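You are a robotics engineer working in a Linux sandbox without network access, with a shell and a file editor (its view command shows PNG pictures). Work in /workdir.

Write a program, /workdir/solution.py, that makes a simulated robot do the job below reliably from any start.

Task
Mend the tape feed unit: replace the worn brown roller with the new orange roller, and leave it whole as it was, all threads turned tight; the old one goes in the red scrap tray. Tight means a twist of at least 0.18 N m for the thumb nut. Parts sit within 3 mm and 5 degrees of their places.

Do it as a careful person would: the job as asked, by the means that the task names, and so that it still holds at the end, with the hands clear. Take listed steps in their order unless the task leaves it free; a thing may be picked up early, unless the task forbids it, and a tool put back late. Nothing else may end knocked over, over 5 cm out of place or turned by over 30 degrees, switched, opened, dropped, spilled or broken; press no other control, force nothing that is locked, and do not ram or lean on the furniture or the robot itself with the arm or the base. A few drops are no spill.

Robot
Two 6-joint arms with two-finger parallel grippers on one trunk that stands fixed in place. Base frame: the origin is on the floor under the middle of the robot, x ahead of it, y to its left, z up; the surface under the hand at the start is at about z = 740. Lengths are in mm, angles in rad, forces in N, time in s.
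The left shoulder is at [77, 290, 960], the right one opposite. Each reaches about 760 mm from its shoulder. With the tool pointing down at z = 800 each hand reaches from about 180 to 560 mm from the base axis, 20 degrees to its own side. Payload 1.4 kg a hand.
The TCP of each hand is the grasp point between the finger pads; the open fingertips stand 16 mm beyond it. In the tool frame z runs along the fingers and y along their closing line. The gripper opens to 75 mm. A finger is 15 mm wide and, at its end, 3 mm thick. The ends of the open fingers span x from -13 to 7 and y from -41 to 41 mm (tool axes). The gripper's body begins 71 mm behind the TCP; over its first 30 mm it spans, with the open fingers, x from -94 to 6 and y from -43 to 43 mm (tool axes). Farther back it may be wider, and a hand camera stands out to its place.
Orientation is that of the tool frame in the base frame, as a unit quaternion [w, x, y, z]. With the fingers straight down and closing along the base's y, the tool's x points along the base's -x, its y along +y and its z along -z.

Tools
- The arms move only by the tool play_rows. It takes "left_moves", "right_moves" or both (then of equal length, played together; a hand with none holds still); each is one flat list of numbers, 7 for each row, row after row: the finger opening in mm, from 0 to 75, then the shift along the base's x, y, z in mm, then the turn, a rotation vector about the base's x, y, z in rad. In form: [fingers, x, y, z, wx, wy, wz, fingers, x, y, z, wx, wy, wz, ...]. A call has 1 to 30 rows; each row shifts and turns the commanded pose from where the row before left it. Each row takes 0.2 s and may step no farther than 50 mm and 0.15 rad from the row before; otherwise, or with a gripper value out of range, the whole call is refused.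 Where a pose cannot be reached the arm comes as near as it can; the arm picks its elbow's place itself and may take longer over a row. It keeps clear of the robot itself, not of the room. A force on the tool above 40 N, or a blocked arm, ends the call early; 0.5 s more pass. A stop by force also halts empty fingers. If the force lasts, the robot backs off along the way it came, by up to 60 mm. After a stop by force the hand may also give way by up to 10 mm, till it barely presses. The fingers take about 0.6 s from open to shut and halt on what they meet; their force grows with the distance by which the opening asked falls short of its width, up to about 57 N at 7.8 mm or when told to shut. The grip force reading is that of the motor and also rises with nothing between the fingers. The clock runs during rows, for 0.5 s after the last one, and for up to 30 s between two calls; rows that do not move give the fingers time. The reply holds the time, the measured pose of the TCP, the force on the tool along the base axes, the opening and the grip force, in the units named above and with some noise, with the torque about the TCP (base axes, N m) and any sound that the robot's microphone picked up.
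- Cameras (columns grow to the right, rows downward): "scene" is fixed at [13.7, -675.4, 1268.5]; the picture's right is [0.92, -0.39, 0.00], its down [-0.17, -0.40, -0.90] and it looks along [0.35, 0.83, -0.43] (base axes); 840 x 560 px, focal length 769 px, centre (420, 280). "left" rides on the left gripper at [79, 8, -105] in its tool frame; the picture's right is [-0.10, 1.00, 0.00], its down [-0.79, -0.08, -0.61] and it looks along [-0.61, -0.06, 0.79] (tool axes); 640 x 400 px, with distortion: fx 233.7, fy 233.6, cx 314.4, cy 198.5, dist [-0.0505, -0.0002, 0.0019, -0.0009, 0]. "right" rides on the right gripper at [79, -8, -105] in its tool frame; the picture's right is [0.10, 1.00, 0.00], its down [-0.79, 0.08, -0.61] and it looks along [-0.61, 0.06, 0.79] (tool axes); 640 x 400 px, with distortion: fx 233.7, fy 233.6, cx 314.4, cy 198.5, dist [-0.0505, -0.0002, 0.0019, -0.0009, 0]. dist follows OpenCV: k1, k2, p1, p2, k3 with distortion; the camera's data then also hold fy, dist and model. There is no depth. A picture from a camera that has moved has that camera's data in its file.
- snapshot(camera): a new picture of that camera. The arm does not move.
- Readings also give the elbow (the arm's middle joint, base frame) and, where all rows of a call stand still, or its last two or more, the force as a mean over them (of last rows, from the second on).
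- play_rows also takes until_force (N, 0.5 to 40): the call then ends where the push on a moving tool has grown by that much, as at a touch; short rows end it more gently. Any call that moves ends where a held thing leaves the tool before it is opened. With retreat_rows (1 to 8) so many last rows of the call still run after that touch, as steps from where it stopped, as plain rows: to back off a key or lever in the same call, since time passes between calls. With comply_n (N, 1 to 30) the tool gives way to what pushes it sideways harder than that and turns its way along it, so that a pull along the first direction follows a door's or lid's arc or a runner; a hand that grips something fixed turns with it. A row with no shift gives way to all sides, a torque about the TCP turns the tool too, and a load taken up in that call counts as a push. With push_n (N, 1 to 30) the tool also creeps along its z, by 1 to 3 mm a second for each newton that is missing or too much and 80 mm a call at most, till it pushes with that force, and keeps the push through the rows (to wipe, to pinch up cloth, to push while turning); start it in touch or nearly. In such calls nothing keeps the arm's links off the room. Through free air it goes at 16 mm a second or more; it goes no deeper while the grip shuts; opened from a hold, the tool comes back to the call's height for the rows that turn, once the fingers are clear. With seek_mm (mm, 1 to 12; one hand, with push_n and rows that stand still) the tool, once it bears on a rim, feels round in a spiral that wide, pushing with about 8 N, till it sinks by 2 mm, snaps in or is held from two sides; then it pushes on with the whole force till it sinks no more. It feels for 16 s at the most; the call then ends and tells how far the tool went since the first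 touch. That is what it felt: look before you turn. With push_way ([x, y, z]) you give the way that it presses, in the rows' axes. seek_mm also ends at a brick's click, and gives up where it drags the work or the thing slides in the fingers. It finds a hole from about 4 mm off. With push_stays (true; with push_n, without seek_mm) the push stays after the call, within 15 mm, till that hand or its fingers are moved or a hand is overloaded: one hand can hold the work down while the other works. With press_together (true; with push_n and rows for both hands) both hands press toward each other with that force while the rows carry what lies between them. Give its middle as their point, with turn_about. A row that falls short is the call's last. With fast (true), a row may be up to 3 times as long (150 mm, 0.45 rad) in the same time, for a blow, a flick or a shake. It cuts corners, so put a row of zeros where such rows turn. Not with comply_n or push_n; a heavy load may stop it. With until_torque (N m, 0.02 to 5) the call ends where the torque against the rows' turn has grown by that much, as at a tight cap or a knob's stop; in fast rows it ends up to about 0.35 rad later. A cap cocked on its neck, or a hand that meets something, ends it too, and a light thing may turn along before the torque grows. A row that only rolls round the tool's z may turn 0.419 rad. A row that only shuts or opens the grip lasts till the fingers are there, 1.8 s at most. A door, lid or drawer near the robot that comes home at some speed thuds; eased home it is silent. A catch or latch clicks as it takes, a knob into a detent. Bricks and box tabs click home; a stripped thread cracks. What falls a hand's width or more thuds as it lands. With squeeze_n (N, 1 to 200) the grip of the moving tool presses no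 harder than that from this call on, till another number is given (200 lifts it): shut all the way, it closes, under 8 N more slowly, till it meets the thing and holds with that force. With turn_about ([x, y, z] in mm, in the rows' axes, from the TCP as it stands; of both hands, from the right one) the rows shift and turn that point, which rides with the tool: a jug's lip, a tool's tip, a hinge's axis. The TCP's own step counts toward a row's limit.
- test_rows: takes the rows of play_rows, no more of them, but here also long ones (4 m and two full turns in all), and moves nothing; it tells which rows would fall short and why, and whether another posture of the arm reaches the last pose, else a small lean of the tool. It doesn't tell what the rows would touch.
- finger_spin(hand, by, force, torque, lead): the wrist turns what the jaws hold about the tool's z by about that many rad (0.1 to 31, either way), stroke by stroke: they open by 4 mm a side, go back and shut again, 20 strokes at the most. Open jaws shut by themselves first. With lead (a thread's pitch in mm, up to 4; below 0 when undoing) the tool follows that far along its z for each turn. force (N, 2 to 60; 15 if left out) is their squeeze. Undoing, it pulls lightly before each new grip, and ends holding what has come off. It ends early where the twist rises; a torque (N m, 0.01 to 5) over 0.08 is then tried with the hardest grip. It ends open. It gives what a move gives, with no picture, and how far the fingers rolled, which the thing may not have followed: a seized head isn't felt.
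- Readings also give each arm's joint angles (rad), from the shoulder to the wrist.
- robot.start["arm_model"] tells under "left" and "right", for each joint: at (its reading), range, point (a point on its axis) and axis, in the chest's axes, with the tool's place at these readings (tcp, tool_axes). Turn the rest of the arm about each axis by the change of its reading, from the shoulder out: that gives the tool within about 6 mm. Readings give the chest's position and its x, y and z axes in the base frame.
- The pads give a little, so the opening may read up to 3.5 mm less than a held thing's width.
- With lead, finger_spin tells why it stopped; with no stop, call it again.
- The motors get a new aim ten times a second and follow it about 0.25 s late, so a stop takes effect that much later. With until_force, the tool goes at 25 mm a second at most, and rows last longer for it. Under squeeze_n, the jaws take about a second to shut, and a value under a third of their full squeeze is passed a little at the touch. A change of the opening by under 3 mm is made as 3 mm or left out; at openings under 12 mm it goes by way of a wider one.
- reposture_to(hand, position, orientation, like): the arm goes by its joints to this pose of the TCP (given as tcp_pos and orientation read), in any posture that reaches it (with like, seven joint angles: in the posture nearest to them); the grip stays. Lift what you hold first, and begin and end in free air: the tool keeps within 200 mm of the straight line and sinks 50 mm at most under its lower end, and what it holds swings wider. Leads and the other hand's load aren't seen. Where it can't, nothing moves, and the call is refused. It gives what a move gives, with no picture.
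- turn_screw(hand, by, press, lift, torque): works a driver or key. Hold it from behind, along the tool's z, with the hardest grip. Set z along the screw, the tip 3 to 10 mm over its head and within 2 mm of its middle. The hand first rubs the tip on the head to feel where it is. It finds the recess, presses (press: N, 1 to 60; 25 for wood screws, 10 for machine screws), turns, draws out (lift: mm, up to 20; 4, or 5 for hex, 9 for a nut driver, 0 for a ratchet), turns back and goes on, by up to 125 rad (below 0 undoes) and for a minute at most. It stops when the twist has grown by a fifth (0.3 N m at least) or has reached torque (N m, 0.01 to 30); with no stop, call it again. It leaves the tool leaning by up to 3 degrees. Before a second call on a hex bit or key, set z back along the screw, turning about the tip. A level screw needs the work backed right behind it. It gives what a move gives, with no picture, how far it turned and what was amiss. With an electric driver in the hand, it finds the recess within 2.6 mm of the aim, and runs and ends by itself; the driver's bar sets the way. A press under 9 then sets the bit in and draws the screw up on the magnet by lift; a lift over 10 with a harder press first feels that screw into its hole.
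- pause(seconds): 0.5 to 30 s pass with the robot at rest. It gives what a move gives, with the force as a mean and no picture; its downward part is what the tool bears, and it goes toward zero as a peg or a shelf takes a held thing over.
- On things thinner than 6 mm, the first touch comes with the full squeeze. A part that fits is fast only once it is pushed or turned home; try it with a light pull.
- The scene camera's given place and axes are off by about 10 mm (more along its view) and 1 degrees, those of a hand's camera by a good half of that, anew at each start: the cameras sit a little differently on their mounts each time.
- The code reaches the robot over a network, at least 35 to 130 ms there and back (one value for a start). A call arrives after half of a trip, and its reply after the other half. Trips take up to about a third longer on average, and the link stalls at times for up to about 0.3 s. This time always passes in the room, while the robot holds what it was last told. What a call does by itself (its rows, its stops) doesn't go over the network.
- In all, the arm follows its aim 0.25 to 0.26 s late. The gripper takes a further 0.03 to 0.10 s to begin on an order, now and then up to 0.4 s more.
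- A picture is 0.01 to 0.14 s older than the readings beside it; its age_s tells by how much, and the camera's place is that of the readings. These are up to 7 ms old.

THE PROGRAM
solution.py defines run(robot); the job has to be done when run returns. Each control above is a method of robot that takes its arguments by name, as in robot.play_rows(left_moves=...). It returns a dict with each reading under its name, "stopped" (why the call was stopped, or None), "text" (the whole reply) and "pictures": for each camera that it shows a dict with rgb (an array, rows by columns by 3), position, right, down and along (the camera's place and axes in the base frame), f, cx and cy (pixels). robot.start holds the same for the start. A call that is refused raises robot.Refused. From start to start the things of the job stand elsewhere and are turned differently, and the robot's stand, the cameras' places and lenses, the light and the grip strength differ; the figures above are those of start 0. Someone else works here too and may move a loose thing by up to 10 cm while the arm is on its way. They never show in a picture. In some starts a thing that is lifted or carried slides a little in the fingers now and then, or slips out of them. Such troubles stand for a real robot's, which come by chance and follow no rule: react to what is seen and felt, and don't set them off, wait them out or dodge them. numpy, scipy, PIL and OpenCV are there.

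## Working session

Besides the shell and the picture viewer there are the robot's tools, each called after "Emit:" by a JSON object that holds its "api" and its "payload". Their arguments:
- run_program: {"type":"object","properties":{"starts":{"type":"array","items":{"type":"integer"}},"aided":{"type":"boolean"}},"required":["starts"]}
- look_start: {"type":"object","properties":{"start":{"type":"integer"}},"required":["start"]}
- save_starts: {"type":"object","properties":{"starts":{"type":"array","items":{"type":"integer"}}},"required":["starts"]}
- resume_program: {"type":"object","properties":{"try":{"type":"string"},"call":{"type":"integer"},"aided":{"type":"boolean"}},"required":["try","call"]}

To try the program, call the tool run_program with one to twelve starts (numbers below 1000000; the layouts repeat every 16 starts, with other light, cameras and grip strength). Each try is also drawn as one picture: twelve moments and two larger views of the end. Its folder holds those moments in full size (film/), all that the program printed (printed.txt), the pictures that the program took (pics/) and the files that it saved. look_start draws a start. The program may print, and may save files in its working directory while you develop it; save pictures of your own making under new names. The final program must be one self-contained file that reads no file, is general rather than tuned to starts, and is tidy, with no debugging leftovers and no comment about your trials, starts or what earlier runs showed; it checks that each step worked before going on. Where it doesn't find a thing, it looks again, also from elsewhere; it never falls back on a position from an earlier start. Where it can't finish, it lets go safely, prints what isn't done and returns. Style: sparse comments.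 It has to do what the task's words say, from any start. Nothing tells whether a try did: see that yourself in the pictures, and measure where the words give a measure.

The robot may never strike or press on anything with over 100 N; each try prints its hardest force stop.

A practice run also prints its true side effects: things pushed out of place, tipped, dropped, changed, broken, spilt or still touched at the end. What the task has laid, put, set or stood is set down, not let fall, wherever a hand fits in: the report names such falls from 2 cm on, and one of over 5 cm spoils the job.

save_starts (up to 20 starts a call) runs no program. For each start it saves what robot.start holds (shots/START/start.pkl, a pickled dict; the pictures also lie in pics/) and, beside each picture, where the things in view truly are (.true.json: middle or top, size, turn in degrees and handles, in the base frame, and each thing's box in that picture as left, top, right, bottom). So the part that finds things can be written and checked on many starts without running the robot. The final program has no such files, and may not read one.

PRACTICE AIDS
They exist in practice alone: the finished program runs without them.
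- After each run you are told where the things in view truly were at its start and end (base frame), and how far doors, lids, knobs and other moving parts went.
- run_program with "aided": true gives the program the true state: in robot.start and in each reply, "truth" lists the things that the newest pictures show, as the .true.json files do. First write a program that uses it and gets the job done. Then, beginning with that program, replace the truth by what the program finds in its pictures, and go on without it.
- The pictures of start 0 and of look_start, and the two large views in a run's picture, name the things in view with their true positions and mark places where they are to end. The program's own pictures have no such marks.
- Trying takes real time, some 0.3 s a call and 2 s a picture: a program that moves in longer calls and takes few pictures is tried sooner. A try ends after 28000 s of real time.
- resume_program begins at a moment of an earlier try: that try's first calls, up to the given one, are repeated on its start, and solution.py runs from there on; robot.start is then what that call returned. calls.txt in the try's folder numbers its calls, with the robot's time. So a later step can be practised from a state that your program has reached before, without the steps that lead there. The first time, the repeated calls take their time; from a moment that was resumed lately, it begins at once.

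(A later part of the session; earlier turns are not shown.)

```bash
cd /workdir && sed -n 420,830p dev/main.py
```

```text
    def cover(self, mask, X, hull=True):
        u = np.round(self.project(X)).astype(np.int32)
        u = cv2.convexHull(u) if hull else u
        cv2.fillPoly(mask, [u], 1)
        cv2.polylines(mask, [u], True, 1, 5)
        return mask

    def hide_hand(self, tool, opening):
        finger = np.vstack([(7, 31, -72), (7, 31, -57), (6.5, 27, -53), FINGER, (-85, 0, -60), (-40, 0, -72)])
        for side in (1, -1):
            self.cover(self.hidden, apply(tool, (finger + [0, opening / 2, 0]) * [1, side, 1]), hull=False)
        half = max(opening / 2 + 31, 47)
        self.cover(self.hidden, apply(tool, grid([7], [-half, half], [-57, -110])))

    @staticmethod
    def pixel(image, u):
        i = np.clip(np.round(u).astype(int), 0, [image.shape[1] - 1, image.shape[0] - 1])
        return image[i[..., 1], i[..., 0]]

    def shown(self, u, mask):
        return (u > 4).all(-1) & (u < np.array(mask.shape[::-1]) - 5).all(-1) & (self.pixel(mask, u) == 0)

    def normals(self, T, X, D):
        u = self.project(apply(T, X))
        t = self.project(apply(T, X + 0.2 * D)) - u
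        t /= np.linalg.norm(t, axis=1)[:, None] + 1e-9
        return u, np.c_[-t[:, 1], t[:, 0]]

    def edges(self, layer, u, n, reach):
        """The steepest fall of the layer along each normal."""
        d = np.arange(-reach - 2, reach + 2.01, 0.25)
        P, t = u[:, None] + d[:, None] * n[:, None], np.c_[n[:, 1], -n[:, 0]][:, None]
        profile = sum(cv2.remap(self.layers[layer], (P + k * t).astype(np.float32), None, cv2.INTER_LINEAR,
                                borderMode=cv2.BORDER_REPLICATE) for k in (-1, 0, 1)) / 3
        fall, d = -4 * gaussian_filter1d(profile, 2.5, axis=1, order=1)[:, 7:-7], d[7:-7]
        peak = (fall[:, 1:-1] >= fall[:, :-2]) & (fall[:, 1:-1] > fall[:, 2:])
        merit = np.where(peak, (fall * np.exp(-0.5 * (d / reach) ** 2))[:, 1:-1], -1)
        i = merit.argmax(1) + 1
        a, b, c = (fall[np.arange(len(u)), i + k] for k in (-1, 0, 1))
        offset = d[i] + 0.125 * np.clip((a - c) / np.minimum(a - 2 * b + c, -1e-6), -1, 1) + BLOOM.get(layer, 0)
        return u + offset[:, None] * n, (merit.max(1) > 0) & (b > 5)

    def best_shift(self, outline, T, shifts, mask):
        score = np.zeros(len(shifts))
        for layer, X, D in outline(inv(T)[:3, 3]):
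            slope = np.stack(np.gradient(cv2.GaussianBlur(self.layers[layer], (0, 0), 2))[::-1], -1)
            u = self.project(apply(T, X) + shifts[:, None])
            fall = -(self.pixel(slope, u) * self.normals(T, X, D)[1]).sum(-1)
            score += (np.clip(fall, -4, 8) * self.shown(u, mask)).sum(1)
        return shifts[score.argmax()]

    def fit(self, outline, A, B, spread, shifts=None, reaches=(5, 3, 2, 2), mask=None, swell=0.2, within=0.8):
        """Fits A @ step @ B to the picture. Spread is the expected size of the step; shifts are tried first."""
        mask = self.hidden if mask is None else mask
        spread, x = np.r_[spread, swell], np.zeros(7)
        if shifts is not None:
            x[:3] = self.best_shift(outline, A @ B, shifts @ A[:3, :3].T, mask) @ A[:3, :3] / spread[:3]

        def place(x):
            return A @ pose(x[:3] * spread[:3], turn(x[3:6] * spread[3:6])) @ B

        def miss(x):
            return ((self.project(apply(place(x), X)) - edge) * normal).sum(1) + first * x[6] * swell

        for reach in reaches:
            T, found, shown = place(x), [], []
            for k, (layer, X, D) in enumerate(piece for piece in outline(inv(T)[:3, 3]) if len(piece[1])):
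                u, normal = self.normals(T, X, D)
                edge, ok = self.edges(layer, u, normal, reach)
                shown.append(self.shown(u, mask))
                ok &= shown[-1]
                found.append((X[ok], edge[ok], normal[ok], np.full(ok.sum(), k == 0)))
            X, edge, normal, first = (np.concatenate(column) for column in zip(*found))
            if len(X) < 12:
                return Fit(T)
            for _ in range(4):
                r = miss(x)
                J = np.array([(miss(x + 1e-3 * d) - r) * 1e3 for d in np.eye(7)]).T
                w = min(6, 16 / reach) / (1 + (5 * r / reach) ** 2)
                x = x - np.linalg.solve(J.T @ (w[:, None] * J) + np.eye(7), J.T @ (w * r) + x)
        hit, all_shown = abs(miss(x)) < within, np.concatenate(shown)
        return Fit(place(x), hit.sum() / all_shown.sum(), hit[first].sum() / max(shown[0].sum(), 1), all_shown.mean(),
                   x[:6] @ x[:6] + min(x[6] ** 2, 4))

    def from_above(self, z, mask):
        """The picture laid onto the cells at height z: pixels, and which of them show."""
        u = self.project(apply(inv(self.place), np.dstack([CELLS, np.full(CELLS.shape[:2], z)])))
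        return u, self.shown(u, mask)

    def dark_spots(self):
        """For each pixel, how much darker it is than all of a ring round it."""
        depths = []
        for r in (4, 6, 9, 13):
            image = cv2.GaussianBlur(self.layers['pale'], (0, 0), r / 4)
            ring = cv2.circle(np.zeros((2 * r + 1, 2 * r + 1), np.uint8), (r, r), r, 1)
            depths.append(cv2.erode(image, ring) - image)
        return cv2.GaussianBlur(np.maximum(np.max(depths, 0), 0), (0, 0), 1) * (self.hidden == 0)

    def rows_of_holes(self, near, count=4):
        """Poses of the bridge's top for which three dark spots in a line, or better four, would be its holes."""
        depth, p = self.dark_spots(), self.picture
        rows, columns = np.nonzero((depth == cv2.dilate(depth, np.ones((7, 7)))) & (depth > 8))
        u = np.c_[columns, rows][np.argsort(-depth[rows, columns])[:40]].astype(float)
        if len(u) < 3:
            return []
        lens = np.array([[p['f'], 0, p['cx']], [0, p.get('fy', p['f']), p['cy']], [0, 0, 1]])
        rays = np.c_[cv2.undistortPoints(u[:, None], lens, np.array(p.get('dist', np.zeros(5))))[:, 0], np.ones(len(u))]
        trios = np.array(list(permutations(range(len(u)), 3)))
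        a, b, c = rays[trios].swapaxes(0, 1)
        normal = np.cross(a, c)
        outer = a * (np.cross(b, c) * normal).sum(1, keepdims=True) / (2 * AXLE)
        inner = c * (np.cross(a, b) * normal).sum(1, keepdims=True) / (STUD - AXLE)
        span = np.linalg.norm(inner - outer, axis=1, keepdims=True) + 1e-12
        along = (inner - outer) / span
        middle = inner * (STUD + AXLE) / span - AXLE * along
        score = self.pixel(depth, u)[trios].min(1)
        score += self.pixel(cv2.dilate(depth, np.ones((7, 7))), self.project(middle + STUD * along))
        middle, along = apply(self.place, middle), along @ self.place[:3, :3].T
        fair = (abs((b * normal).sum(1)) * p['f'] < 2.5 * np.linalg.norm(normal, axis=1)) & (abs(along[:, 2]) < 0.6)
        fair &= (outer[:, 2] > 0) & (inner[:, 2] > 0) & (abs(middle[:, 2] - PLATE - 15) < 65)
        fair &= np.linalg.norm(middle[:, :2] - near[:2, 3], axis=1) < 240  # the leaflet shows a bridge too
        return [pose(middle[i], turn(np.arctan2(-along[i, 0], along[i, 1]) * UP) @ turn([np.arcsin(along[i, 2]), 0, 0]))
                for i in np.flatnonzero(fair)[np.argsort(-score[fair])[:count]]]

    def green(self, u):
        r, g, b = np.moveaxis(self.pixel(cv2.GaussianBlur(self.rgb, (0, 0), 1.5), u), -1, 0)
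        return (g - r > 0.12 * g + 3) & (g > b)

    def tint(self, T, X):
        """Redness and yellowness at those of the points that show."""
        u = self.project(apply(T, X))
        u = u[self.shown(u, self.hidden)]
        if len(u) < len(X) / 3:
            return np.full(2, np.nan)
        r, g, b = np.median(self.pixel(self.rgb, u), 0)
        return np.array([r - g, g - b]) / np.clip(r, 30, 190)

    def blobs(self, thing, z, mask, on_green, count=6):
        """Poses at height z where a patch of the thing's size stands out in the thing's colour."""
        u, shown = self.from_above(z, mask)
        shown = shown.astype(np.float32)
        image, green = self.pixel(self.layers[thing.layer], u) * shown, self.green(u) * shown
        yaws = [0.0] if thing.round else np.radians(np.arange(-90, 90, 7.5))
        scores = []
        for yaw in yaws:
            core, rim = thing.stamp(yaw, 0), thing.stamp(yaw, 14) - thing.stamp(yaw, 3)
            in_core, core_shown = (cv2.filter2D(a, -1, core / core.sum()) for a in (image, shown))
            in_rim, rim_green, rim_shown = (cv2.filter2D(a, -1, rim / rim.sum()) for a in (image, green, shown))
            fair = (core_shown > 0.45) & (rim_shown > 0.3) & (rim_green >= on_green * rim_shown)
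            scores.append(fair * (in_core / (core_shown + 0.05) - in_rim / (rim_shown + 0.05)))
        score, best = np.max(scores, 0), np.argmax(scores, 0)
        for _ in range(count):
            i = np.unravel_index(score.argmax(), score.shape)
            if score[i] < 15:
                return
            yield upright((*CELLS[i], z), yaws[best[i]])
            score[np.linalg.norm(CELLS - CELLS[i], axis=2) < 0.8 * thing.width] = 0


# The robot

class Arm:
    """Kinematics, to tell beforehand which poses can be reached."""

    def __init__(self, start, name):
        model, chest = start['arm_model'][name], np.array(start['chest position'])
        self.live = np.ptp(model['range'], axis=1) > 0
        self.at, self.range, self.axis = (np.array(model[key])[self.live] for key in ('at', 'range', 'axis'))
        self.point = np.array(model['point'])[self.live] + chest
        self.tool = pose(model['tcp'] + chest, Rotation.from_matrix(np.transpose(model['tool_axes'])).as_matrix())

    def forward(self, q):
        R, t, axes, points = np.tile(np.eye(3), (len(q), 1, 1)), np.zeros((len(q), 3)), [], []
        for i, (axis, point) in enumerate(zip(self.axis, self.point)):
            axes.append(R @ axis)
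            points.append(R @ point + t)
            R = R @ turn(np.outer(q[:, i] - self.at[i], axis))
            t = points[-1] - R @ point
        return R @ self.tool[:3, 3] + t, R @ self.tool[:3, :3], np.stack(axes, 1), np.stack(points, 1)

    def solve(self, T):
        """The joint angles for each pose, and how far they stay from their limits; below 0 it is out of reach."""
        d, d0 = T[:, :2, 3] - self.point[0, :2], self.point[3, :2] - self.point[0, :2]
        q = np.tile([0, 0.5, 1.8, 0.9, 1.57, 0], (len(T), 1))
        q[:, 0] = self.at[0] + self.axis[0, 2] * (np.arctan2(d[:, 1], d[:, 0]) - np.arctan2(d0[1], d0[0]))
        _, R, axes, _ = self.forward(q)
        q[:, 5] = (rotvec(T[:, :3, :3] @ R.swapaxes(1, 2)) * axes[:, 5]).sum(1)
        for _ in range(9):
            p, R, axes, points = self.forward(q)
            error = np.c_[(T[:, :3, 3] - p) / 300, rotvec(T[:, :3, :3] @ R.swapaxes(1, 2))]
            J = np.concatenate([np.cross(axes, p[:, None] - points) / 300, axes], 2)
            step = np.linalg.solve(J @ J.swapaxes(1, 2) + 1e-4 * np.eye(6), J @ error[..., None])
            q = q + np.clip(step[..., 0], -0.5, 0.5)
        margin = np.minimum(q - self.range[:, 0], self.range[:, 1] - q).min(1)
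        return q, np.where(np.linalg.norm(error, axis=1) < 2e-3, margin, -1)


def camera_pose(picture):
    axes = np.array([picture['right'], picture['down'], picture['along']]).T
    return pose(picture['position'], Rotation.from_matrix(axes).as_matrix())


def hand_points(opening):
    """Points on the fingers, the body and the camera, in the tool's frame."""
    edge = np.vstack([line(a, b, 5, 0)[0] for a, b in zip(FINGER[:-1], FINGER[1:])])
    outer = np.c_[edge[:, 0], np.interp(edge[:, 2], FINGER[:4, 2], FINGER[:4, 1]), edge[:, 2]]
    finger = np.vstack([edge, outer, grid([6, -25, -55], [31], [-55, -72])]) + [0, opening / 2, 0]
    body = grid([-94, -75, -55], [-43, -20, 0, 20, 43], [-50, -67, -84, -100])
    camera, wrist = grid([65, 85, 105], [-24, 0, 24], [-98, -135]), grid([-78, -10], [-30, 0, 30], [-120, -145, -180])
    return np.vstack([finger, finger * [1, -1, 1], body, camera, wrist])


class Hand:
    """All poses given and taken are true ones; shift and tilt lead from the arm's readings to those."""

    def __init__(self, robot, name):
        self.robot, self.name, self.side = robot, name, 1 if name == 'left' else -1
        self.arm = Arm(robot.start, name)
        self.shift, self.tilt = np.zeros(3), np.eye(3)
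        self.note(robot.start)
        self.aim, self.opening = self.reading, float(np.clip(self.width, 0, 75))
        self.mount = inv(camera_pose(robot.start['pictures'][name])) @ self.reading
        self.tool, self.gains, self.short, self.barred = None, None, False, []
        self.part, self.grasp, self.holding = None, None, False
        self.rest_pose = hand_pose(np.array([300, 380 * self.side, 970]), 0, 0)

    def note(self, reply):
        w, x, y, z = reply[self.name + '_orientation']
        self.reading = pose(reply[self.name + '_tcp_pos'], Rotation.from_quat([x, y, z, w]).as_matrix())
        self.width = reply[self.name + '_grip_width']
        self.joints = np.array(reply[self.name + '_joint angles'])[self.arm.live]
        self.push, self.torque = reply[self.name + '_wrist_force'][2], reply[self.name + '_wrist_torque'][2]

    def to_true(self, T):
        R = self.tilt @ T[:3, :3]
        return pose(apply(T, WRIST) + self.shift - R @ WRIST, R)

    def to_reading(self, T):
        R = self.tilt.T @ T[:3, :3]
        return pose(apply(T, WRIST) - self.shift - R @ WRIST, R)

    def pose(self):
        return self.to_true(self.reading)

    def correct(self, T):
        self.shift, self.tilt = apply(T, WRIST) - apply(self.reading, WRIST), T[:3, :3] @ self.reading[:3, :3].T

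    def margin(self, poses, opening=46):
        """How far each pose keeps from the joints' limits and from the body, where 100 mm count as 1 rad."""
        T = np.array([self.to_reading(P) for P in poses])
        X = self.points(T, opening)
        return np.min([self.arm.solve(T)[1], *(box_gap(X, box).min(1) / 100 for box in BODY)], 0)

    def points(self, T, opening):
        """For each pose, points on the hand and on the wrist's motor, which stands out away from the shoulder."""
        centre, z = T[:, :3, :3] @ MOTOR + T[:, :3, 3], T[:, :3, 2]
        out = np.cross(z, np.cross(UP, centre - self.arm.point[0]))
        out /= np.linalg.norm(out, axis=1, keepdims=True)
        motor = np.vstack([circle(31, length, n=12)[0] for length in range(30, 91, 15)])
        return np.hstack([hand_points(opening) @ T[:, :3, :3].swapaxes(1, 2) + T[:, None, :3, 3],
                          motor @ np.stack([z, np.cross(out, z), out], 1) + centre[:, None]])

    def unwound(self, yaw):
        middle = -self.side * np.pi / 4
        return middle + wrap(yaw - middle)

    def calibrate(self, view):
        """Finds the tool in the camera's frame from the open fingers, and the colour cast from their grey."""
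        across = np.arange(-14, 14.1, 1.5)
        fit = view.fit(fingers_outline(self.width), np.eye(4), self.mount, [4, 4, 9, 0.007, 0.007, 0.007],
                       grid(across, across, np.arange(-24, 31, 3)), swell=0.3)
        if fit.match > 0.85:
            view.hide_hand(fit.pose, self.width)
            cast = view.rgb[cv2.erode(view.hidden, np.ones((15, 15))) > 0].mean(0) / FINGER_GREY
            self.tool, self.gains = fit.pose, cast[1] / cast
        return self.tool is not None

    def picture(self):
        picture = self.robot.snapshot(camera=self.name)['pictures'][self.name]
        self.reading = camera_pose(picture) @ self.mount
        return picture

    def play(self, steps, **options):
        """Plays (opening, pose) rows, where a pose of None stands still. Tells whether the call was stopped."""
        for first in range(0, len(steps), 30):
            rows, aim = [], self.aim
            for opening, T in steps[first:first + 30]:
                T = aim if T is None else self.to_reading(T)
                rows += [opening, *(T[:3, 3] - aim[:3, 3]), *rotvec(T[:3, :3] @ aim[:3, :3].T)]
                aim = T
            try:
                reply = self.robot.play_rows(**{self.name + '_moves': [round(float(v), 5) for v in rows]}, **options)
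            except self.robot.Refused as refusal:
                raise Setback(f'a move was refused ({refusal})') from None
            self.note(reply)
            self.short = any('out of reach' in key for key in reply)
            self.aim, self.opening = self.reading if reply['stopped'] or self.short else aim, opening
            if self.holding and (self.width < self.span() - 7 or 'left the tool' in (reply['stopped'] or '')):
                self.holding, self.part.pose, self.part.lost = False, self.load_pose(), True
                raise Setback(f'the {self.part.name} slipped out of the fingers')
            if reply['stopped'] or self.short:
                return bool(reply['stopped'])
        return False

    def way(self, goals, step, turn_step=0.135):
        A, poses = self.to_true(self.aim), []
        for B in goals:
            spin = (self.unwound(yaw_of(B)) - self.unwound(yaw_of(A))) * UP
            d, w = B[:3, 3] - A[:3, 3], rotvec(turn(-spin) @ B[:3, :3] @ A[:3, :3].T)
            n = int(np.ceil(max(np.linalg.norm(d) / step, (abs(spin[2]) + np.linalg.norm(w)) / turn_step, 1e-9)))
            poses += [pose(A[:3, 3] + d * t, turn(spin * t) @ turn(w * t) @ A[:3, :3]) for t in np.arange(1, n + 1) / n]
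            A = B
        return poses

    def move(self, *goals, step=35, opening=None):
        """A move through free air. The aim is drawn toward the reading, so that errors after stops die away."""
        opening = self.opening if opening is None else opening
        stopped = self.play([(opening, T) for T in self.way(goals, step)])
        miss = np.linalg.norm(self.pose()[:3, 3] - goals[-1][:3, 3])
        if stopped or miss > 25 or self.short and (miss > 6 or angle(self.pose(), goals[-1]) > 0.1):
            self.barred.append(goals[-1])
            raise Setback(f'the {self.name} hand {"met something" if stopped else "fell short"}')
        lag = self.reading[:3, 3] - self.aim[:3, 3], rotvec(self.reading[:3, :3] @ self.aim[:3, :3].T)
        self.aim = pose(self.aim[:3, 3] + 0.3 * lag[0], turn(0.3 * lag[1]) @ self.aim[:3, :3])

    def route(self, goal):
        """Straight to the goal where the arm can follow that line, else by its joints or wide of the body."""
        end = self.arm.solve(self.to_reading(goal)[None])[0][0]
        points, turns, _, _ = self.arm.forward(np.linspace(self.joints, end, 9)[1:-1])
        by_joints = [aloft(self.to_true(pose(p, R))) for p, R in zip(points, turns)]
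        routes = [[*via, goal] for via in ([], by_joints, [outward(self.pose()), outward(goal)])]
        return max(routes, key=lambda goals: min(self.margin(self.way(goals, 35)).min(), 0.03))

    def travel(self, goal, opening=None):
        here = self.pose()
        if apart(here, goal) < 15 and abs(wrap(yaw_of(goal) - yaw_of(here))) < 0.3:
            return self.move(goal, opening=opening)
        if aloft(here)[2, 3] > here[2, 3] + 5:
            self.move(aloft(here))
        self.move(*self.route(aloft(goal)), goal, opening=opening)

    def sink(self, depth, step=3.0, give=3.5):
        """Goes down step by step till the hand bears on something, by its lag and its push. Tells whether it does."""
        start, push, aim = self.pose()[2, 3], self.push, self.to_true(self.aim)
        for d in np.arange(step, depth + step, step):
            stopped = self.play([(self.opening, raised(aim, -d))])
            sunk = start - self.pose()[2, 3]
            if stopped or d - sunk + (self.push - push) / 4 > give:
                self.play([(self.opening, raised(aim, -sunk - 1))])
                return True
        return False

    def pull(self, height, force):
        """Goes up, and tells how far the hand has followed."""
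        start, aim = self.pose()[2, 3], self.to_true(self.aim)
        goal = raised(aim, start + height - aim[2, 3])
        self.play([(self.opening, T) for T in self.way([goal], 2.5)], until_force=force)
        return self.pose()[2, 3] - start

    def comes_free(self):
        return self.pull(13, 22) > 5.5

    def rest(self):
        if apart(self.pose(), self.rest_pose) > 40:
            self.travel(self.rest_pose)

    def prepare(self, part):
        self.part, self.grasp = part, part.grasp

    def span(self):
        return self.part.span(self.grasp)

    def barely_holds(self):
        return apply(inv(self.grasp), PAD)[2] > self.part.height + 2.5

    def load_pose(self):
        return self.pose() @ self.grasp

    def pose_for(self, T, yaw):
        return tool_pose(self.part, self.grasp, T, yaw)

    def shut(self, before=(), squeeze=None):
        squeeze = self.part.squeeze if squeeze is None else squeeze
        stopped = self.play([*before, (0, None)], squeeze_n=squeeze, fast=bool(before))
        self.part.missed = self.width < 5
        if stopped or abs(self.width - self.span()) > 4:
            self.release()
            self.part.lost, self.part.mounted = True, False
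            raise Setback(f'the fingers missed the {self.part.name}')

    def release(self):
        if self.holding:
            self.holding, self.part.pose = False, self.load_pose()
        self.play([(self.part.opening, None)])

    def arc(self, T, start, end, rise=0.0):
        """Rows that turn the hand about the part at T."""
        n = int(np.ceil(abs(end - start) / 0.42))
        return [self.pose_for(raised(T, rise * t), start + (end - start) * t) for t in np.arange(1, n + 1) / n]


# The job

class Job:
    def __init__(self, robot):
        self.hands = [Hand(robot, 'left'), Hand(robot, 'right')]
        self.table, self.room = np.zeros(CELLS.shape[:2], bool), None
        self.unit, self.tray, self.bridge = Unit('tape feed unit'), Tray('scrap tray'), Bridge('bridge')
        self.new = Roller('orange roller', [(0.31, 0.15), (1.2, 0.7)])
        self.worn = Roller('worn roller', [(0.08, 0.08), (0.36, 0.4)])
        self.nuts = [Nut('thumb nut'), Nut('thumb nut')]
```

```bash
cd /workdir && sed -n 830,1240p dev/main.py
```

```text
        self.nuts = [Nut('thumb nut'), Nut('thumb nut')]
        self.parts = [self.new, self.worn, self.bridge, *self.nuts]
        self.setbacks, self.dice = 0, np.random.default_rng(0)

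    def other(self, hand):
        return self.hands[hand is self.hands[0]]

    def nearest_hand(self, thing):
        return min(self.hands, key=lambda hand: apart(hand.pose(), thing.pose))

    # Seeing

    def look(self, hand):
        """Takes a picture, and sets the hand's pose and the place of its load right by it."""
        picture = hand.picture()
        if hand.tool is None and not hand.calibrate(View(picture)):
            return None
        view = View(picture, hand.gains)
        view.hide_hand(hand.tool, hand.width)
        if hand.holding:
            self.check_load(hand, view)
            view.cover(view.hidden, apply(hand.tool @ hand.grasp, hand.part.corners()))
        if self.unit.pose is not None and apart(hand.pose(), self.unit.pose) < 175:
            view.sighted = self.sight(hand, view)
        view.place = hand.pose() @ inv(hand.tool)
        return view

    def sight(self, hand, view):
        A, B, across = hand.tool, inv(hand.pose()) @ self.unit.pose, np.arange(-24, 24.1, 2)
        fit = view.fit(self.unit.outline, A, B, [4, 4, 4, 0.015, 0.015, 0.015], reaches=(8, 5, 3, 2, 2), swell=0.3)
        if fit.match < 0.88 and hand.pose()[2, 3] > PLATE + 30:
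            again = view.fit(self.unit.outline, A, B, [10, 10, 10, 0.06, 0.06, 0.06],
                             grid(across, across, [-10, 0, 10]), (10, 10, 8, 5, 3, 2, 2), swell=0.3)
            fit = again if again.match > max(fit.match + 0.05, 0.8) else fit
        if fit.match < (0.62 if fit.main > 0.88 else 0.72) or fit.seen < 0.35:
            return False
        hand.correct(self.unit.pose @ inv(fit.pose) @ hand.tool)
        return True

    def check_load(self, hand, view):
        A, B = hand.tool @ pose(hand.grasp[:3, 3]), pose(R=hand.grasp[:3, :3])
        spread = [4, 0.5, 4, 0.01, 0.05, 0.01]
        fit = view.fit(hand.part.outline, A, B, spread)
        if fit.match < 0.85:
            again = view.fit(hand.part.outline, A, B, spread, grid(np.arange(-15, 15.1), [0], [-6, -3, 0, 3, 6, 9]))
            fit = max(fit, again, key=lambda f: f.match)
        view.load_seen = fit.match > 0.72 and fit.seen > 0.3
        if view.load_seen:
            hand.grasp = inv(hand.tool) @ fit.pose

    def look_at_unit(self, hand):
        view = self.look(hand)
        if not view.sighted:
            raise Setback('the unit does not show clearly')
        return view

    def spot_unit(self, hand, view):
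        near, arrow = np.arange(-9, 9.1, 1.5), line((-26, 0, 0), (-41, 0, 0), 7)[0]
        half_turn = upright((0, 0, 0), np.pi)
        for guess in view.blobs(self.unit, PLATE, view.hidden, 0.25):
            T, spread = inv(view.place) @ guess, [15, 15, 20, 0.06, 0.06, 0.08]
            T = view.fit(self.unit.outline, T, np.eye(4), spread, grid(near, near, [0]), (8, 8, 5, 3)).pose
            for side in (T, T @ half_turn):
                if not view.tint(side, arrow)[0] > 0.25:
                    continue
                fit = view.fit(self.unit.outline, side, np.eye(4), spread)
                if fit.match > (0.76 if self.setbacks else 0.85) and fit.seen > 0.5:
                    if self.unit.pose is None:
                        self.lay_out(hand.reading, inv(fit.pose) @ hand.tool)
                    hand.correct(self.unit.pose @ inv(fit.pose) @ hand.tool)
                    view.place = hand.pose() @ inv(hand.tool)
                    return True
        return False

    def lay_out(self, reading, tool_on_unit):
        yaw = wrap(yaw_of(reading) - yaw_of(tool_on_unit))
        yaw = yaw if abs(yaw) > 0.12 else 0.0  # a smaller turn is within the error of the readings
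        x, y, _ = apply(reading, WRIST) - turn(yaw * UP) @ apply(tool_on_unit, WRIST)
        self.unit.pose = upright((x, y, PLATE), yaw)
        self.seat(self.bridge, 0, BRIDGE_SEAT, STUD_TOP)
        self.seat(self.worn, AXLE, 0, AXLE_TOP)
        for nut, y in zip(self.nuts, (-STUD, STUD)):
            self.seat(nut, y, NUT_SEAT, STUD_TOP)

    def seat(self, part, y, z, entry):
        part.pose = part.seat = self.unit.pose @ pose((0, y, z))
        part.entry, part.mounted = entry - z, True

    def unit_boxes(self):
        """The body, the lugs and what stands on the plate."""
        spans = [((-50, -85, -40), (50, 85, 0)), ((-12, -107, -40), (12, 107, -33)), ((-5, -21, 0), (5, 21, AXLE_TOP))]
        for r, top in ((7, BRIDGE_SEAT), (3, STUD_TOP)):
            spans += [((-r, y - r, 0), (r, y + r, top)) for y in (-STUD, STUD)]
        y = -(inv(self.unit.pose) @ self.worn.seat)[1, 3]
        spans.append(((-15, y - 15, 0), (15, y + 15, 29)))
        return [(self.unit.pose, *span) for span in spans] + [part.box() for part in self.parts if part.mounted]

    def masked(self, view, boxes):
        mask = view.hidden.copy()
        for T, low, high in boxes:
            view.cover(mask, apply(inv(view.place) @ T, grid(*zip(low, high))))
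        return mask

    def levels(self, thing):
        """The heights at which the thing may lie, each with the boxes that may hide it there and with its support."""
        boxes, above = self.unit_boxes(), [part.box() for part in (self.bridge, *self.nuts) if part.mounted]
        levels = {TABLE: (boxes, None), PLATE: (above, boxes[0])}
        if self.bridge.mounted and thing in self.nuts:
            levels[PLATE + NUT_SEAT] = above[1:], above[0]
        return levels

    def footings(self, view, thing):
        """Where patches of the thing's colour are, other than its twin."""
        z, eye = 0.6 * thing.height, view.place[:3, 3]
        twins = [apply(part.pose, part.middle) - eye for part in self.parts
                 if type(part) is type(thing) and part is not thing and part.pose is not None and not part.lost]
        for floor, (boxes, support) in self.levels(thing).items():
            if support is None or thing.lost and view.sighted:
                for T in view.blobs(thing, floor + z, self.masked(view, boxes), 0 if support else 0.3):
                    ray = (T[:3, 3] - eye) / np.linalg.norm(T[:3, 3] - eye)
                    least = 18 if view.sighted else 0.09 * np.linalg.norm(T[:3, 3] - eye)
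                    if (all(np.linalg.norm(np.cross(ray, twin)) > least for twin in twins)
                            and (support is None or box_gap(T[:3, 3] - (z + 2) * UP, support) < 3)):
                        yield raised(T, -z)

    def fits_at(self, view, thing, footing):
        """Fits of the thing at the footing, each the best of the ways in which it may rest: merit, share seen, pose."""
        X, eye = apply(raised(footing, 3), thing.hull), view.place[:3, 3]
        boxes = [box for box in self.obstacles([thing])[1:] if not thing.round or between(box, eye, X).any()]
        near = np.arange(-9, 9.1, 1.5) * (1 if thing.round else 1.6)
        spread = [10, 10, 2 if view.sighted else 8, 0.02, 0.02, 0.3]
        for hiding, outline in product([boxes, []] if boxes else [[]], thing.loose_outlines()):
            A, mask, fits = inv(view.place) @ footing, self.masked(view, hiding), []
            for B in thing.ways_to_rest():
                fit = view.fit(outline, A, B, spread, grid(near, near, [0]), mask=mask, swell=0.35, within=1)
                fits.append((fit.merit + 0.04 * (not fits), fit, B))
                if not 0.1 < fits[0][0] < 0.99:
                    break
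            merit, fit, B = max(fits, key=lambda entry: entry[0])
            if not thing.has_tint(view, fit.pose):
                return
            yield merit, fit.seen, level(view.place @ fit.pose @ inv(B)) @ B

    def spot_bridge(self, view):
        """It may lie or hang anyhow, and white on white, so it is found by its holes."""
        bridge, fits = self.bridge, []
        top = pose(bridge.height * UP)
        for guess in [bridge.pose @ top, *view.rows_of_holes(bridge.pose)]:
            for roll in (0, 0.4, -0.4):
                fits.append(view.fit(bridge.outline, inv(view.place) @ guess @ pose(R=turn([0, roll, 0])), inv(top),
                                     [6, 6, 6, 0.08, 0.2, 0.05], swell=0.35, within=1))
        fit = max(fits, key=lambda f: f.merit * (f.seen > 0.45))
        holes = view.fit(bridge.holes, fit.pose, np.eye(4), [0.3] * 3 + [0.002] * 3, reaches=(2,), swell=0.35, within=1)
        if fit.match < 0.6 or fit.seen < 0.45 or holes.match < 0.75 or holes.seen < 0.45:
            return False
        T = view.place @ fit.pose
        ends = apply(inv(bridge.seat) @ T, [(0, -STUD, 0), (0, STUD, 0)])
        bridge.pose, bridge.lost = level(T) if T[2, 2] > 0.995 else T, False
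        if abs(abs(ends[:, :2]) - [0, STUD]).max() < 2.5 and abs(ends[:, 2] - 4).max() < 8:
            bridge.pose, bridge.mounted = raised(bridge.seat, ends[:, 2].mean()), True
        return True

    def spot_bridge_on_edge(self, view):
        """A white strip with green on both sides, unlike the leaflet's edge."""
        bridge, rail, mask = self.bridge, BridgeOnEdge('bridge'), self.masked(view, self.unit_boxes())
        across, flanks = grid(np.arange(-4, 4.1), [0], [0]), grid([-32, 32], np.arange(-50, 51, 10), [rail.height])
        for T in view.blobs(rail, TABLE + rail.height, mask, 0.6, 2):
            fit = view.fit(rail.outline, inv(view.place) @ raised(T, -rail.height), np.eye(4),
                           [5, 0.1, 2, 0.01, 0.01, 0.1], across, swell=0.5, within=1)
            u = view.project(apply(fit.pose, flanks)).reshape(2, -1, 2)
            shown = view.shown(u, mask)
            not_green = ((shown & ~view.green(u)).sum(1) / (shown.sum(1) + 1)).max()
            if fit.match > 0.85 and fit.seen > 0.7 and not_green < 0.4 and apart(T, bridge.pose) < 240:
                bridge.pose, bridge.lost = level(view.place @ fit.pose) @ bridge.resting(turn([0, np.pi / 2, 0])), False
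                return True
        return False

    def spot(self, view, thing):
        """Looks for the thing where it was, then elsewhere, the nearest first."""
        if thing is self.bridge:
            return (self.spot_bridge(view) or self.spot_bridge_on_edge(view)
                    or thing.lost and self.spot_at_home(view, thing))
        if thing.lost and self.spot_at_home(view, thing):
            return True
        if thing.pose is not None and not thing.lost:
            x, y, z = thing.footing()
            z = min(self.levels(thing), key=lambda floor: abs(floor - z))
            footing = upright((x, y, z), 0 if thing.round else yaw_of(thing.pose))
            for merit, seen, T in self.fits_at(view, thing, footing):
                same = abs(T[2, 2] - thing.pose[2, 2]) < 0.1 and apart(T, thing.pose) < 8
                if merit > (0.7 if same and seen > 0.5 else 0.8) and seen > (0.22 if same else 0.5):
                    thing.pose = T
                    return True
        found = []
        for footing in sorted(self.footings(view, thing), key=lambda T: thing.pose is None or apart(T, thing.pose)):
            for merit, seen, T in self.fits_at(view, thing, footing):
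                if merit > 0.8 and seen > 0.6 or merit > 0.93 and seen > 0.5:
                    found.append((merit + 0.3 * seen, T))
                    break
            if found and found[-1][0] > 1.15:
                break
        if found:
            thing.pose, thing.lost = max(found, key=lambda entry: entry[0])[1], False
        return bool(found)

    def spot_at_home(self, view, part):
        """Tells whether a lost part has landed on its pin, or in the tray if it is the worn roller."""
        lift = None if part.seat is None or not view.sighted else self.lift_on_pin(view, part)
        if lift is not None:
            part.pose, part.lost, part.mounted = raised(part.seat, lift), False, True
        elif part is self.worn and self.worn_in_tray(view):
            part.pose, part.lost = raised(self.tray.pose, 4), False
        return not part.lost

    def lift_on_pin(self, view, part):
        """How far the part sits above its seat, or None if it isn't on its pin."""
        fit = view.fit(part.outline, inv(view.place) @ part.seat, np.eye(4), [0.7, 0.7, 8, 0.01, 0.01, 0.01],
                       grid([0], [0], np.arange(-2, part.entry + 1, 0.5)))
        if fit.match > (0.6 if part.round else 0.5) and fit.seen > 0.35 and part.has_tint(view, fit.pose):
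            return (inv(part.seat) @ view.place @ fit.pose)[2, 3]
        return None

    def viewpoints(self, hand, around=None):
        poses = []
        if around is not None:
            x = min(around[0, 3], self.unit.pose[0, 3] + 20)
            for dx, dy, yaw in [(0, 0, 0), (30, 0, 1.7), (30, 0, -1.7), (-60, 130, 0), (-60, -130, 0),
                                (60, 0, 1.7), (60, 0, -1.7)]:
                poses.append(hand_pose(np.array([max(x + dx, 240), around[1, 3] + dy, TABLE + 180]), yaw))
        for x, y, yaw in [(310, 130, 0), (385, 60, 0), (300, 380, 0), (240, 200, 0), (400, 150, -1.2), (420, 380, 0),
                          (330, 0, -0.8)]:
            poses.append(hand_pose(np.array([x, y * hand.side, 970]), yaw * hand.side, 0 if x < 320 else LEAN))
        if self.tray.pose is not None:
            poses.append(hand_pose(self.tray.pose[:3, 3] + 140 * UP, -np.pi / 2))
        return [T for T, margin in zip(poses, hand.margin(poses)) if margin > 0.05]

    def find(self, hand, thing, view=None):
        """Finds the thing, looking from more places if need be."""
        if self.spot(self.look(hand) if view is None else view, thing):
            return
        thing.lost = thing.pose is not None and thing in self.parts
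        for seeker in [hand] if hand.holding else [hand, self.other(hand)]:
            self.other(seeker).rest()
            for T in self.viewpoints(seeker, thing.pose):
                seeker.travel(T)
                if self.spot(self.look(seeker), thing):
                    return
        raise Impasse(f'the {thing.name} is nowhere to be seen')

    def look_closer(self, hand, part):
        if not part.mounted and apart(hand.pose(), part.pose) > 60:
            self.other(hand).rest()
            hand.travel(self.viewpoints(hand, part.pose)[0])
            self.spot(self.look(hand), part)

    def map_table(self, view):
        u, shown = view.from_above(TABLE, view.hidden)
        self.table |= shown & view.green(u) & (np.linalg.norm(CELLS - view.place[:2, 3], axis=2) < 450)
        points = np.dstack([CELLS, np.full(self.table.shape, TABLE + 1)])
        disc = cv2.getStructuringElement(cv2.MORPH_ELLIPSE, (21, 21))
        known = self.table | (box_gap(points, self.unit_boxes()[0]) < 25)
        if self.tray.pose is not None:
            known |= box_gap(points, self.tray.box()) < 25
        known = cv2.morphologyEx(known.astype(np.uint8), cv2.MORPH_CLOSE, disc)
        self.room = CELL * (distance_transform_edt(known) - distance_transform_edt(1 - known))

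    def survey(self):
        for hand in self.hands[::-1]:
            for T in self.viewpoints(hand):
                hand.travel(T, 75)
                view = self.look(hand)
                if view and self.spot_unit(hand, view):
                    break
            else:
                raise Setback(f'the {hand.name} camera does not find the unit')
            self.take_stock(view)
            hand.travel(hand.rest_pose, 0)
            self.take_stock(self.look(hand))
        for thing in (self.tray, self.new):
            if thing.pose is None:
                self.find(self.hands[0], thing)

    def take_stock(self, view):
        for thing in (self.tray, self.new):
            if thing.pose is None:
                self.spot(view, thing)
        self.map_table(view)

    # Planning

    def loose_parts(self):
        return [part for part in self.parts if part.pose is not None and not part.mounted and not part.lost]

    def obstacles(self, but=()):
        things = [t for t in (self.tray, *self.loose_parts()) if t.pose is not None and t not in but]
        return [BODY[0], *self.unit_boxes(), *(thing.box() for thing in things)]

    def hidden_share(self, hand, part, poses):
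        """How much of the part the camera would not see, with the tool just over each pose."""
        eyes = np.array([(over(P, CLOSE) @ inv(hand.mount))[:3, 3] for P in poses])
        points = apply(poses[0], PAD) + grid([-7, 7], [-7, 7], [0])
        return np.mean([np.any([between(box, X, eyes) for box in self.obstacles([part])], 0) for X in points], 0)

    def rate(self, hand, part, poses, but=(), seated=False, shut=False):
        """The merit of each pose of the tool at the part. After setbacks, chance has a say, so that tries differ."""
        opening = 0 if shut else part.opening
        margin = np.minimum(hand.margin(poses, opening), hand.margin([aloft(P) for P in poses], opening))
        merit, fair = 40 * np.minimum(margin, 0.35), margin > 0.07
        if hand.holding:
            yaws = hand.unwound(np.array([yaw_of(P) for P in (hand.pose(), *poses)]))
            merit -= (2 if part.round else 30) * abs(yaws[1:] - yaws[0])
        if not seated:
            X = hand.points(np.array(poses), opening) + 3 * UP
            gaps = np.min([box_gap(X, box) for box in self.obstacles(but if shut else [part, *but])], 0)
            gap, far = gaps.min(1), np.linalg.norm(X[0] - poses[0][:3, 3], axis=1) > 80
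            merit -= 30 * np.maximum(9 - gaps[:, far].min(1), 0)  # the hand's place is less sure far from the pads
            past_table = np.minimum(cell_value(self.room, X) + 0.5 * (X[..., 2] - TABLE), 0).min(1)
            merit += np.minimum(gap, 25) - 25 + 0.5 * past_table + self.setbacks * self.dice.random(len(poses))
            merit -= 0 if hand.holding else 150 * self.hidden_share(hand, part, poses) ** 2
            fair &= [all(apart(P, T) > 50 or angle(P, T) > 0.35 for T in hand.barred) for P in poses]
            fair &= (gap > (10 if hand.holding else 2)) & (X[..., 2].min(1) > min(TABLE, part.footing()[2]))
        return np.where(fair, merit, -np.inf)

    def best_grip(self, hand, part, T, but=(), grasp=None):
        """The best yaw of the hand for the part at T, after its merit; None if there is none."""
        seated = part.seat is not None and apart(T, part.seat) < 1 and T[2, 3] > PLATE - 5
        free = part.round and not seated
        yaws = hand.unwound(np.arange(24) * np.pi / 12 if free else yaw_of(T) + np.array([-1, 1]) * np.pi / 2)
        poses = [tool_pose(part, part.grasp if grasp is None else grasp, T, yaw) for yaw in yaws]
        merit = self.rate(hand, part, poses, but, seated)
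        if not (part.round or seated or hand.holding):  # the bridge is to go back the same way round
            home = [tool_pose(part, part.grasp, part.seat, yaw) for yaw in yaws]
            merit -= 25 * np.isinf(self.rate(hand, part, home, seated=True))
        return (merit.max(), yaws[merit.argmax()]) if np.isfinite(merit.max()) else None

    def any_grip(self, part):
        """The hand and the grip for a part however it lies, best such that it can be stood up."""
        options = []
        yaws = np.arange(24) * np.pi / 12 if part.round else yaw_of(part.pose) + np.array([-1, 1]) * np.pi / 2
        for hand in self.hands:
            grips = [(*grip, *offset) for grip in grid(hand.unwound(yaws), part.leans) for offset in part.offsets]
            poses = [part.grip_pose(*grip) for grip in grips]
            for P, (_, lean, along, across), merit in zip(poses, grips, self.rate(hand, part, poses)):
                needed = part.upright_lean(inv(P) @ part.pose)
                tilt_left = np.pi if needed is None else abs(needed - np.clip(needed, *part.leans[[0, -1]]))
                merit -= 60 * tilt_left + 10 * abs(lean - LEAN) + 0.25 * abs(along) + 1.2 * abs(across)
                options.append((merit, hand, yaw_of(P), lean, along, across))
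        merit, *grip = max(options, key=lambda option: option[0])
        return grip if np.isfinite(merit) else None

    def free_places(self, hand, taker):
        """Pose and yaw for the load at bare places from which the taker can pick it again, the nearest first."""
        part, here = hand.part, hand.load_pose()
        needed = part.upright_lean(hand.grasp)
        lean = LEAN if needed is None else np.clip(needed, *part.leans[[0, -1]])
        rest = part.resting((hand_pose(UP, np.pi / 2, lean) @ hand.grasp)[:3, :3]) if part.round else np.eye(4)
        hollow = self.unit.pose, (-62, -50, -45), (62, 50, 0)  # no finger could follow a small part under the plate

        def cost(T):
            cramped = max(290 - T[0, 3], 0) + 2 * part.round * max(100 - box_gap(T[:3, 3], hollow), 0)
            return apart(T, here) + 0.5 * apart(T, self.unit.pose) + 2 * cramped

        offsets = grid(np.arange(-270, 30, 15), np.arange(-360, 361, 15), [TABLE - PLATE])
        places = sorted((self.unit.pose @ pose(offset) for offset in offsets), key=cost)
        spine = line((0, -part.length / 2, 0), (0, part.length / 2, 0), 9, part.width / part.length / 2)[0]
        X = np.array([apply(T, spine + 5 * UP) for T in places])
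        gaps = [box_gap(X, box) for box in self.obstacles([part])]
        gaps += [box_gap(X, p.box()) - 15 for p in self.loose_parts() if p is not part]
        gaps = np.min(gaps, (0, 2))
        for least_gap, least_merit in ((45, -5), (25, -25), (15, -np.inf)):
            for T, points, gap in zip(places, X, gaps):
                if gap > least_gap and cell_value(self.room, points).min() > 35:
                    grips = [self.best_grip(hand, part, T @ rest, grasp=hand.grasp), self.best_grip(taker, part, T)]
                    if all(grips) and min(grips)[0] > least_merit:
                        yield T @ rest, grips[0][1]

    def swing(self, hand, nut):
        """The widest run of yaws through which the hand can turn the nut."""
        yaws = -hand.side * np.pi / 4 + np.radians(np.arange(-175, 176, 5))
        poses = [tool_pose(nut, nut.grasp, nut.seat, yaw) for yaw in yaws]
        fair = np.minimum(hand.margin(poses), hand.margin([aloft(T) for T in poses])) > 0.08
        ends = np.flatnonzero(np.diff(np.r_[0, fair, 0])).reshape(-1, 2)
        return max(((yaws[a], yaws[b - 1]) for a, b in ends), key=np.ptp, default=(0, 0))

    def nut_hand(self, nut):
        hand = max(self.hands, key=lambda h: np.ptp(self.swing(h, nut)) - 0.002 * apart(h.rest_pose, nut.seat))
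        if np.ptp(self.swing(hand, nut)) < 1:
            raise Impasse('no hand can turn the thumb nut')
        return hand

    def best_hand(self, part, goal, but=()):
        """The hand that reaches the goal; if both do, one that reaches the part as well."""
        def merit(hand):
            grips = [self.best_grip(hand, part, T, but) for T in (goal, level(part.pose))]
            at_work = 0.01 * apart(hand.pose(), hand.rest_pose)
            return [grip is not None for grip in grips], sum(grip[0] for grip in grips if grip) + at_work

        hand = max(self.hands, key=merit)
        if not merit(hand)[0][0]:
            raise Impasse(f'no hand gets at the place of the {part.name}')
        return hand

    # Picking and placing

    def reach_in(self, hand, T, yaw):
        """Brings the open fingers round a part that sits on the unit."""
        goal = hand.pose_for(T, yaw)
        hand.travel(aloft(goal), hand.part.opening)
        self.look_at_unit(hand)
        hand.move(raised(goal, 20))
        view = self.look_at_unit(hand)
```

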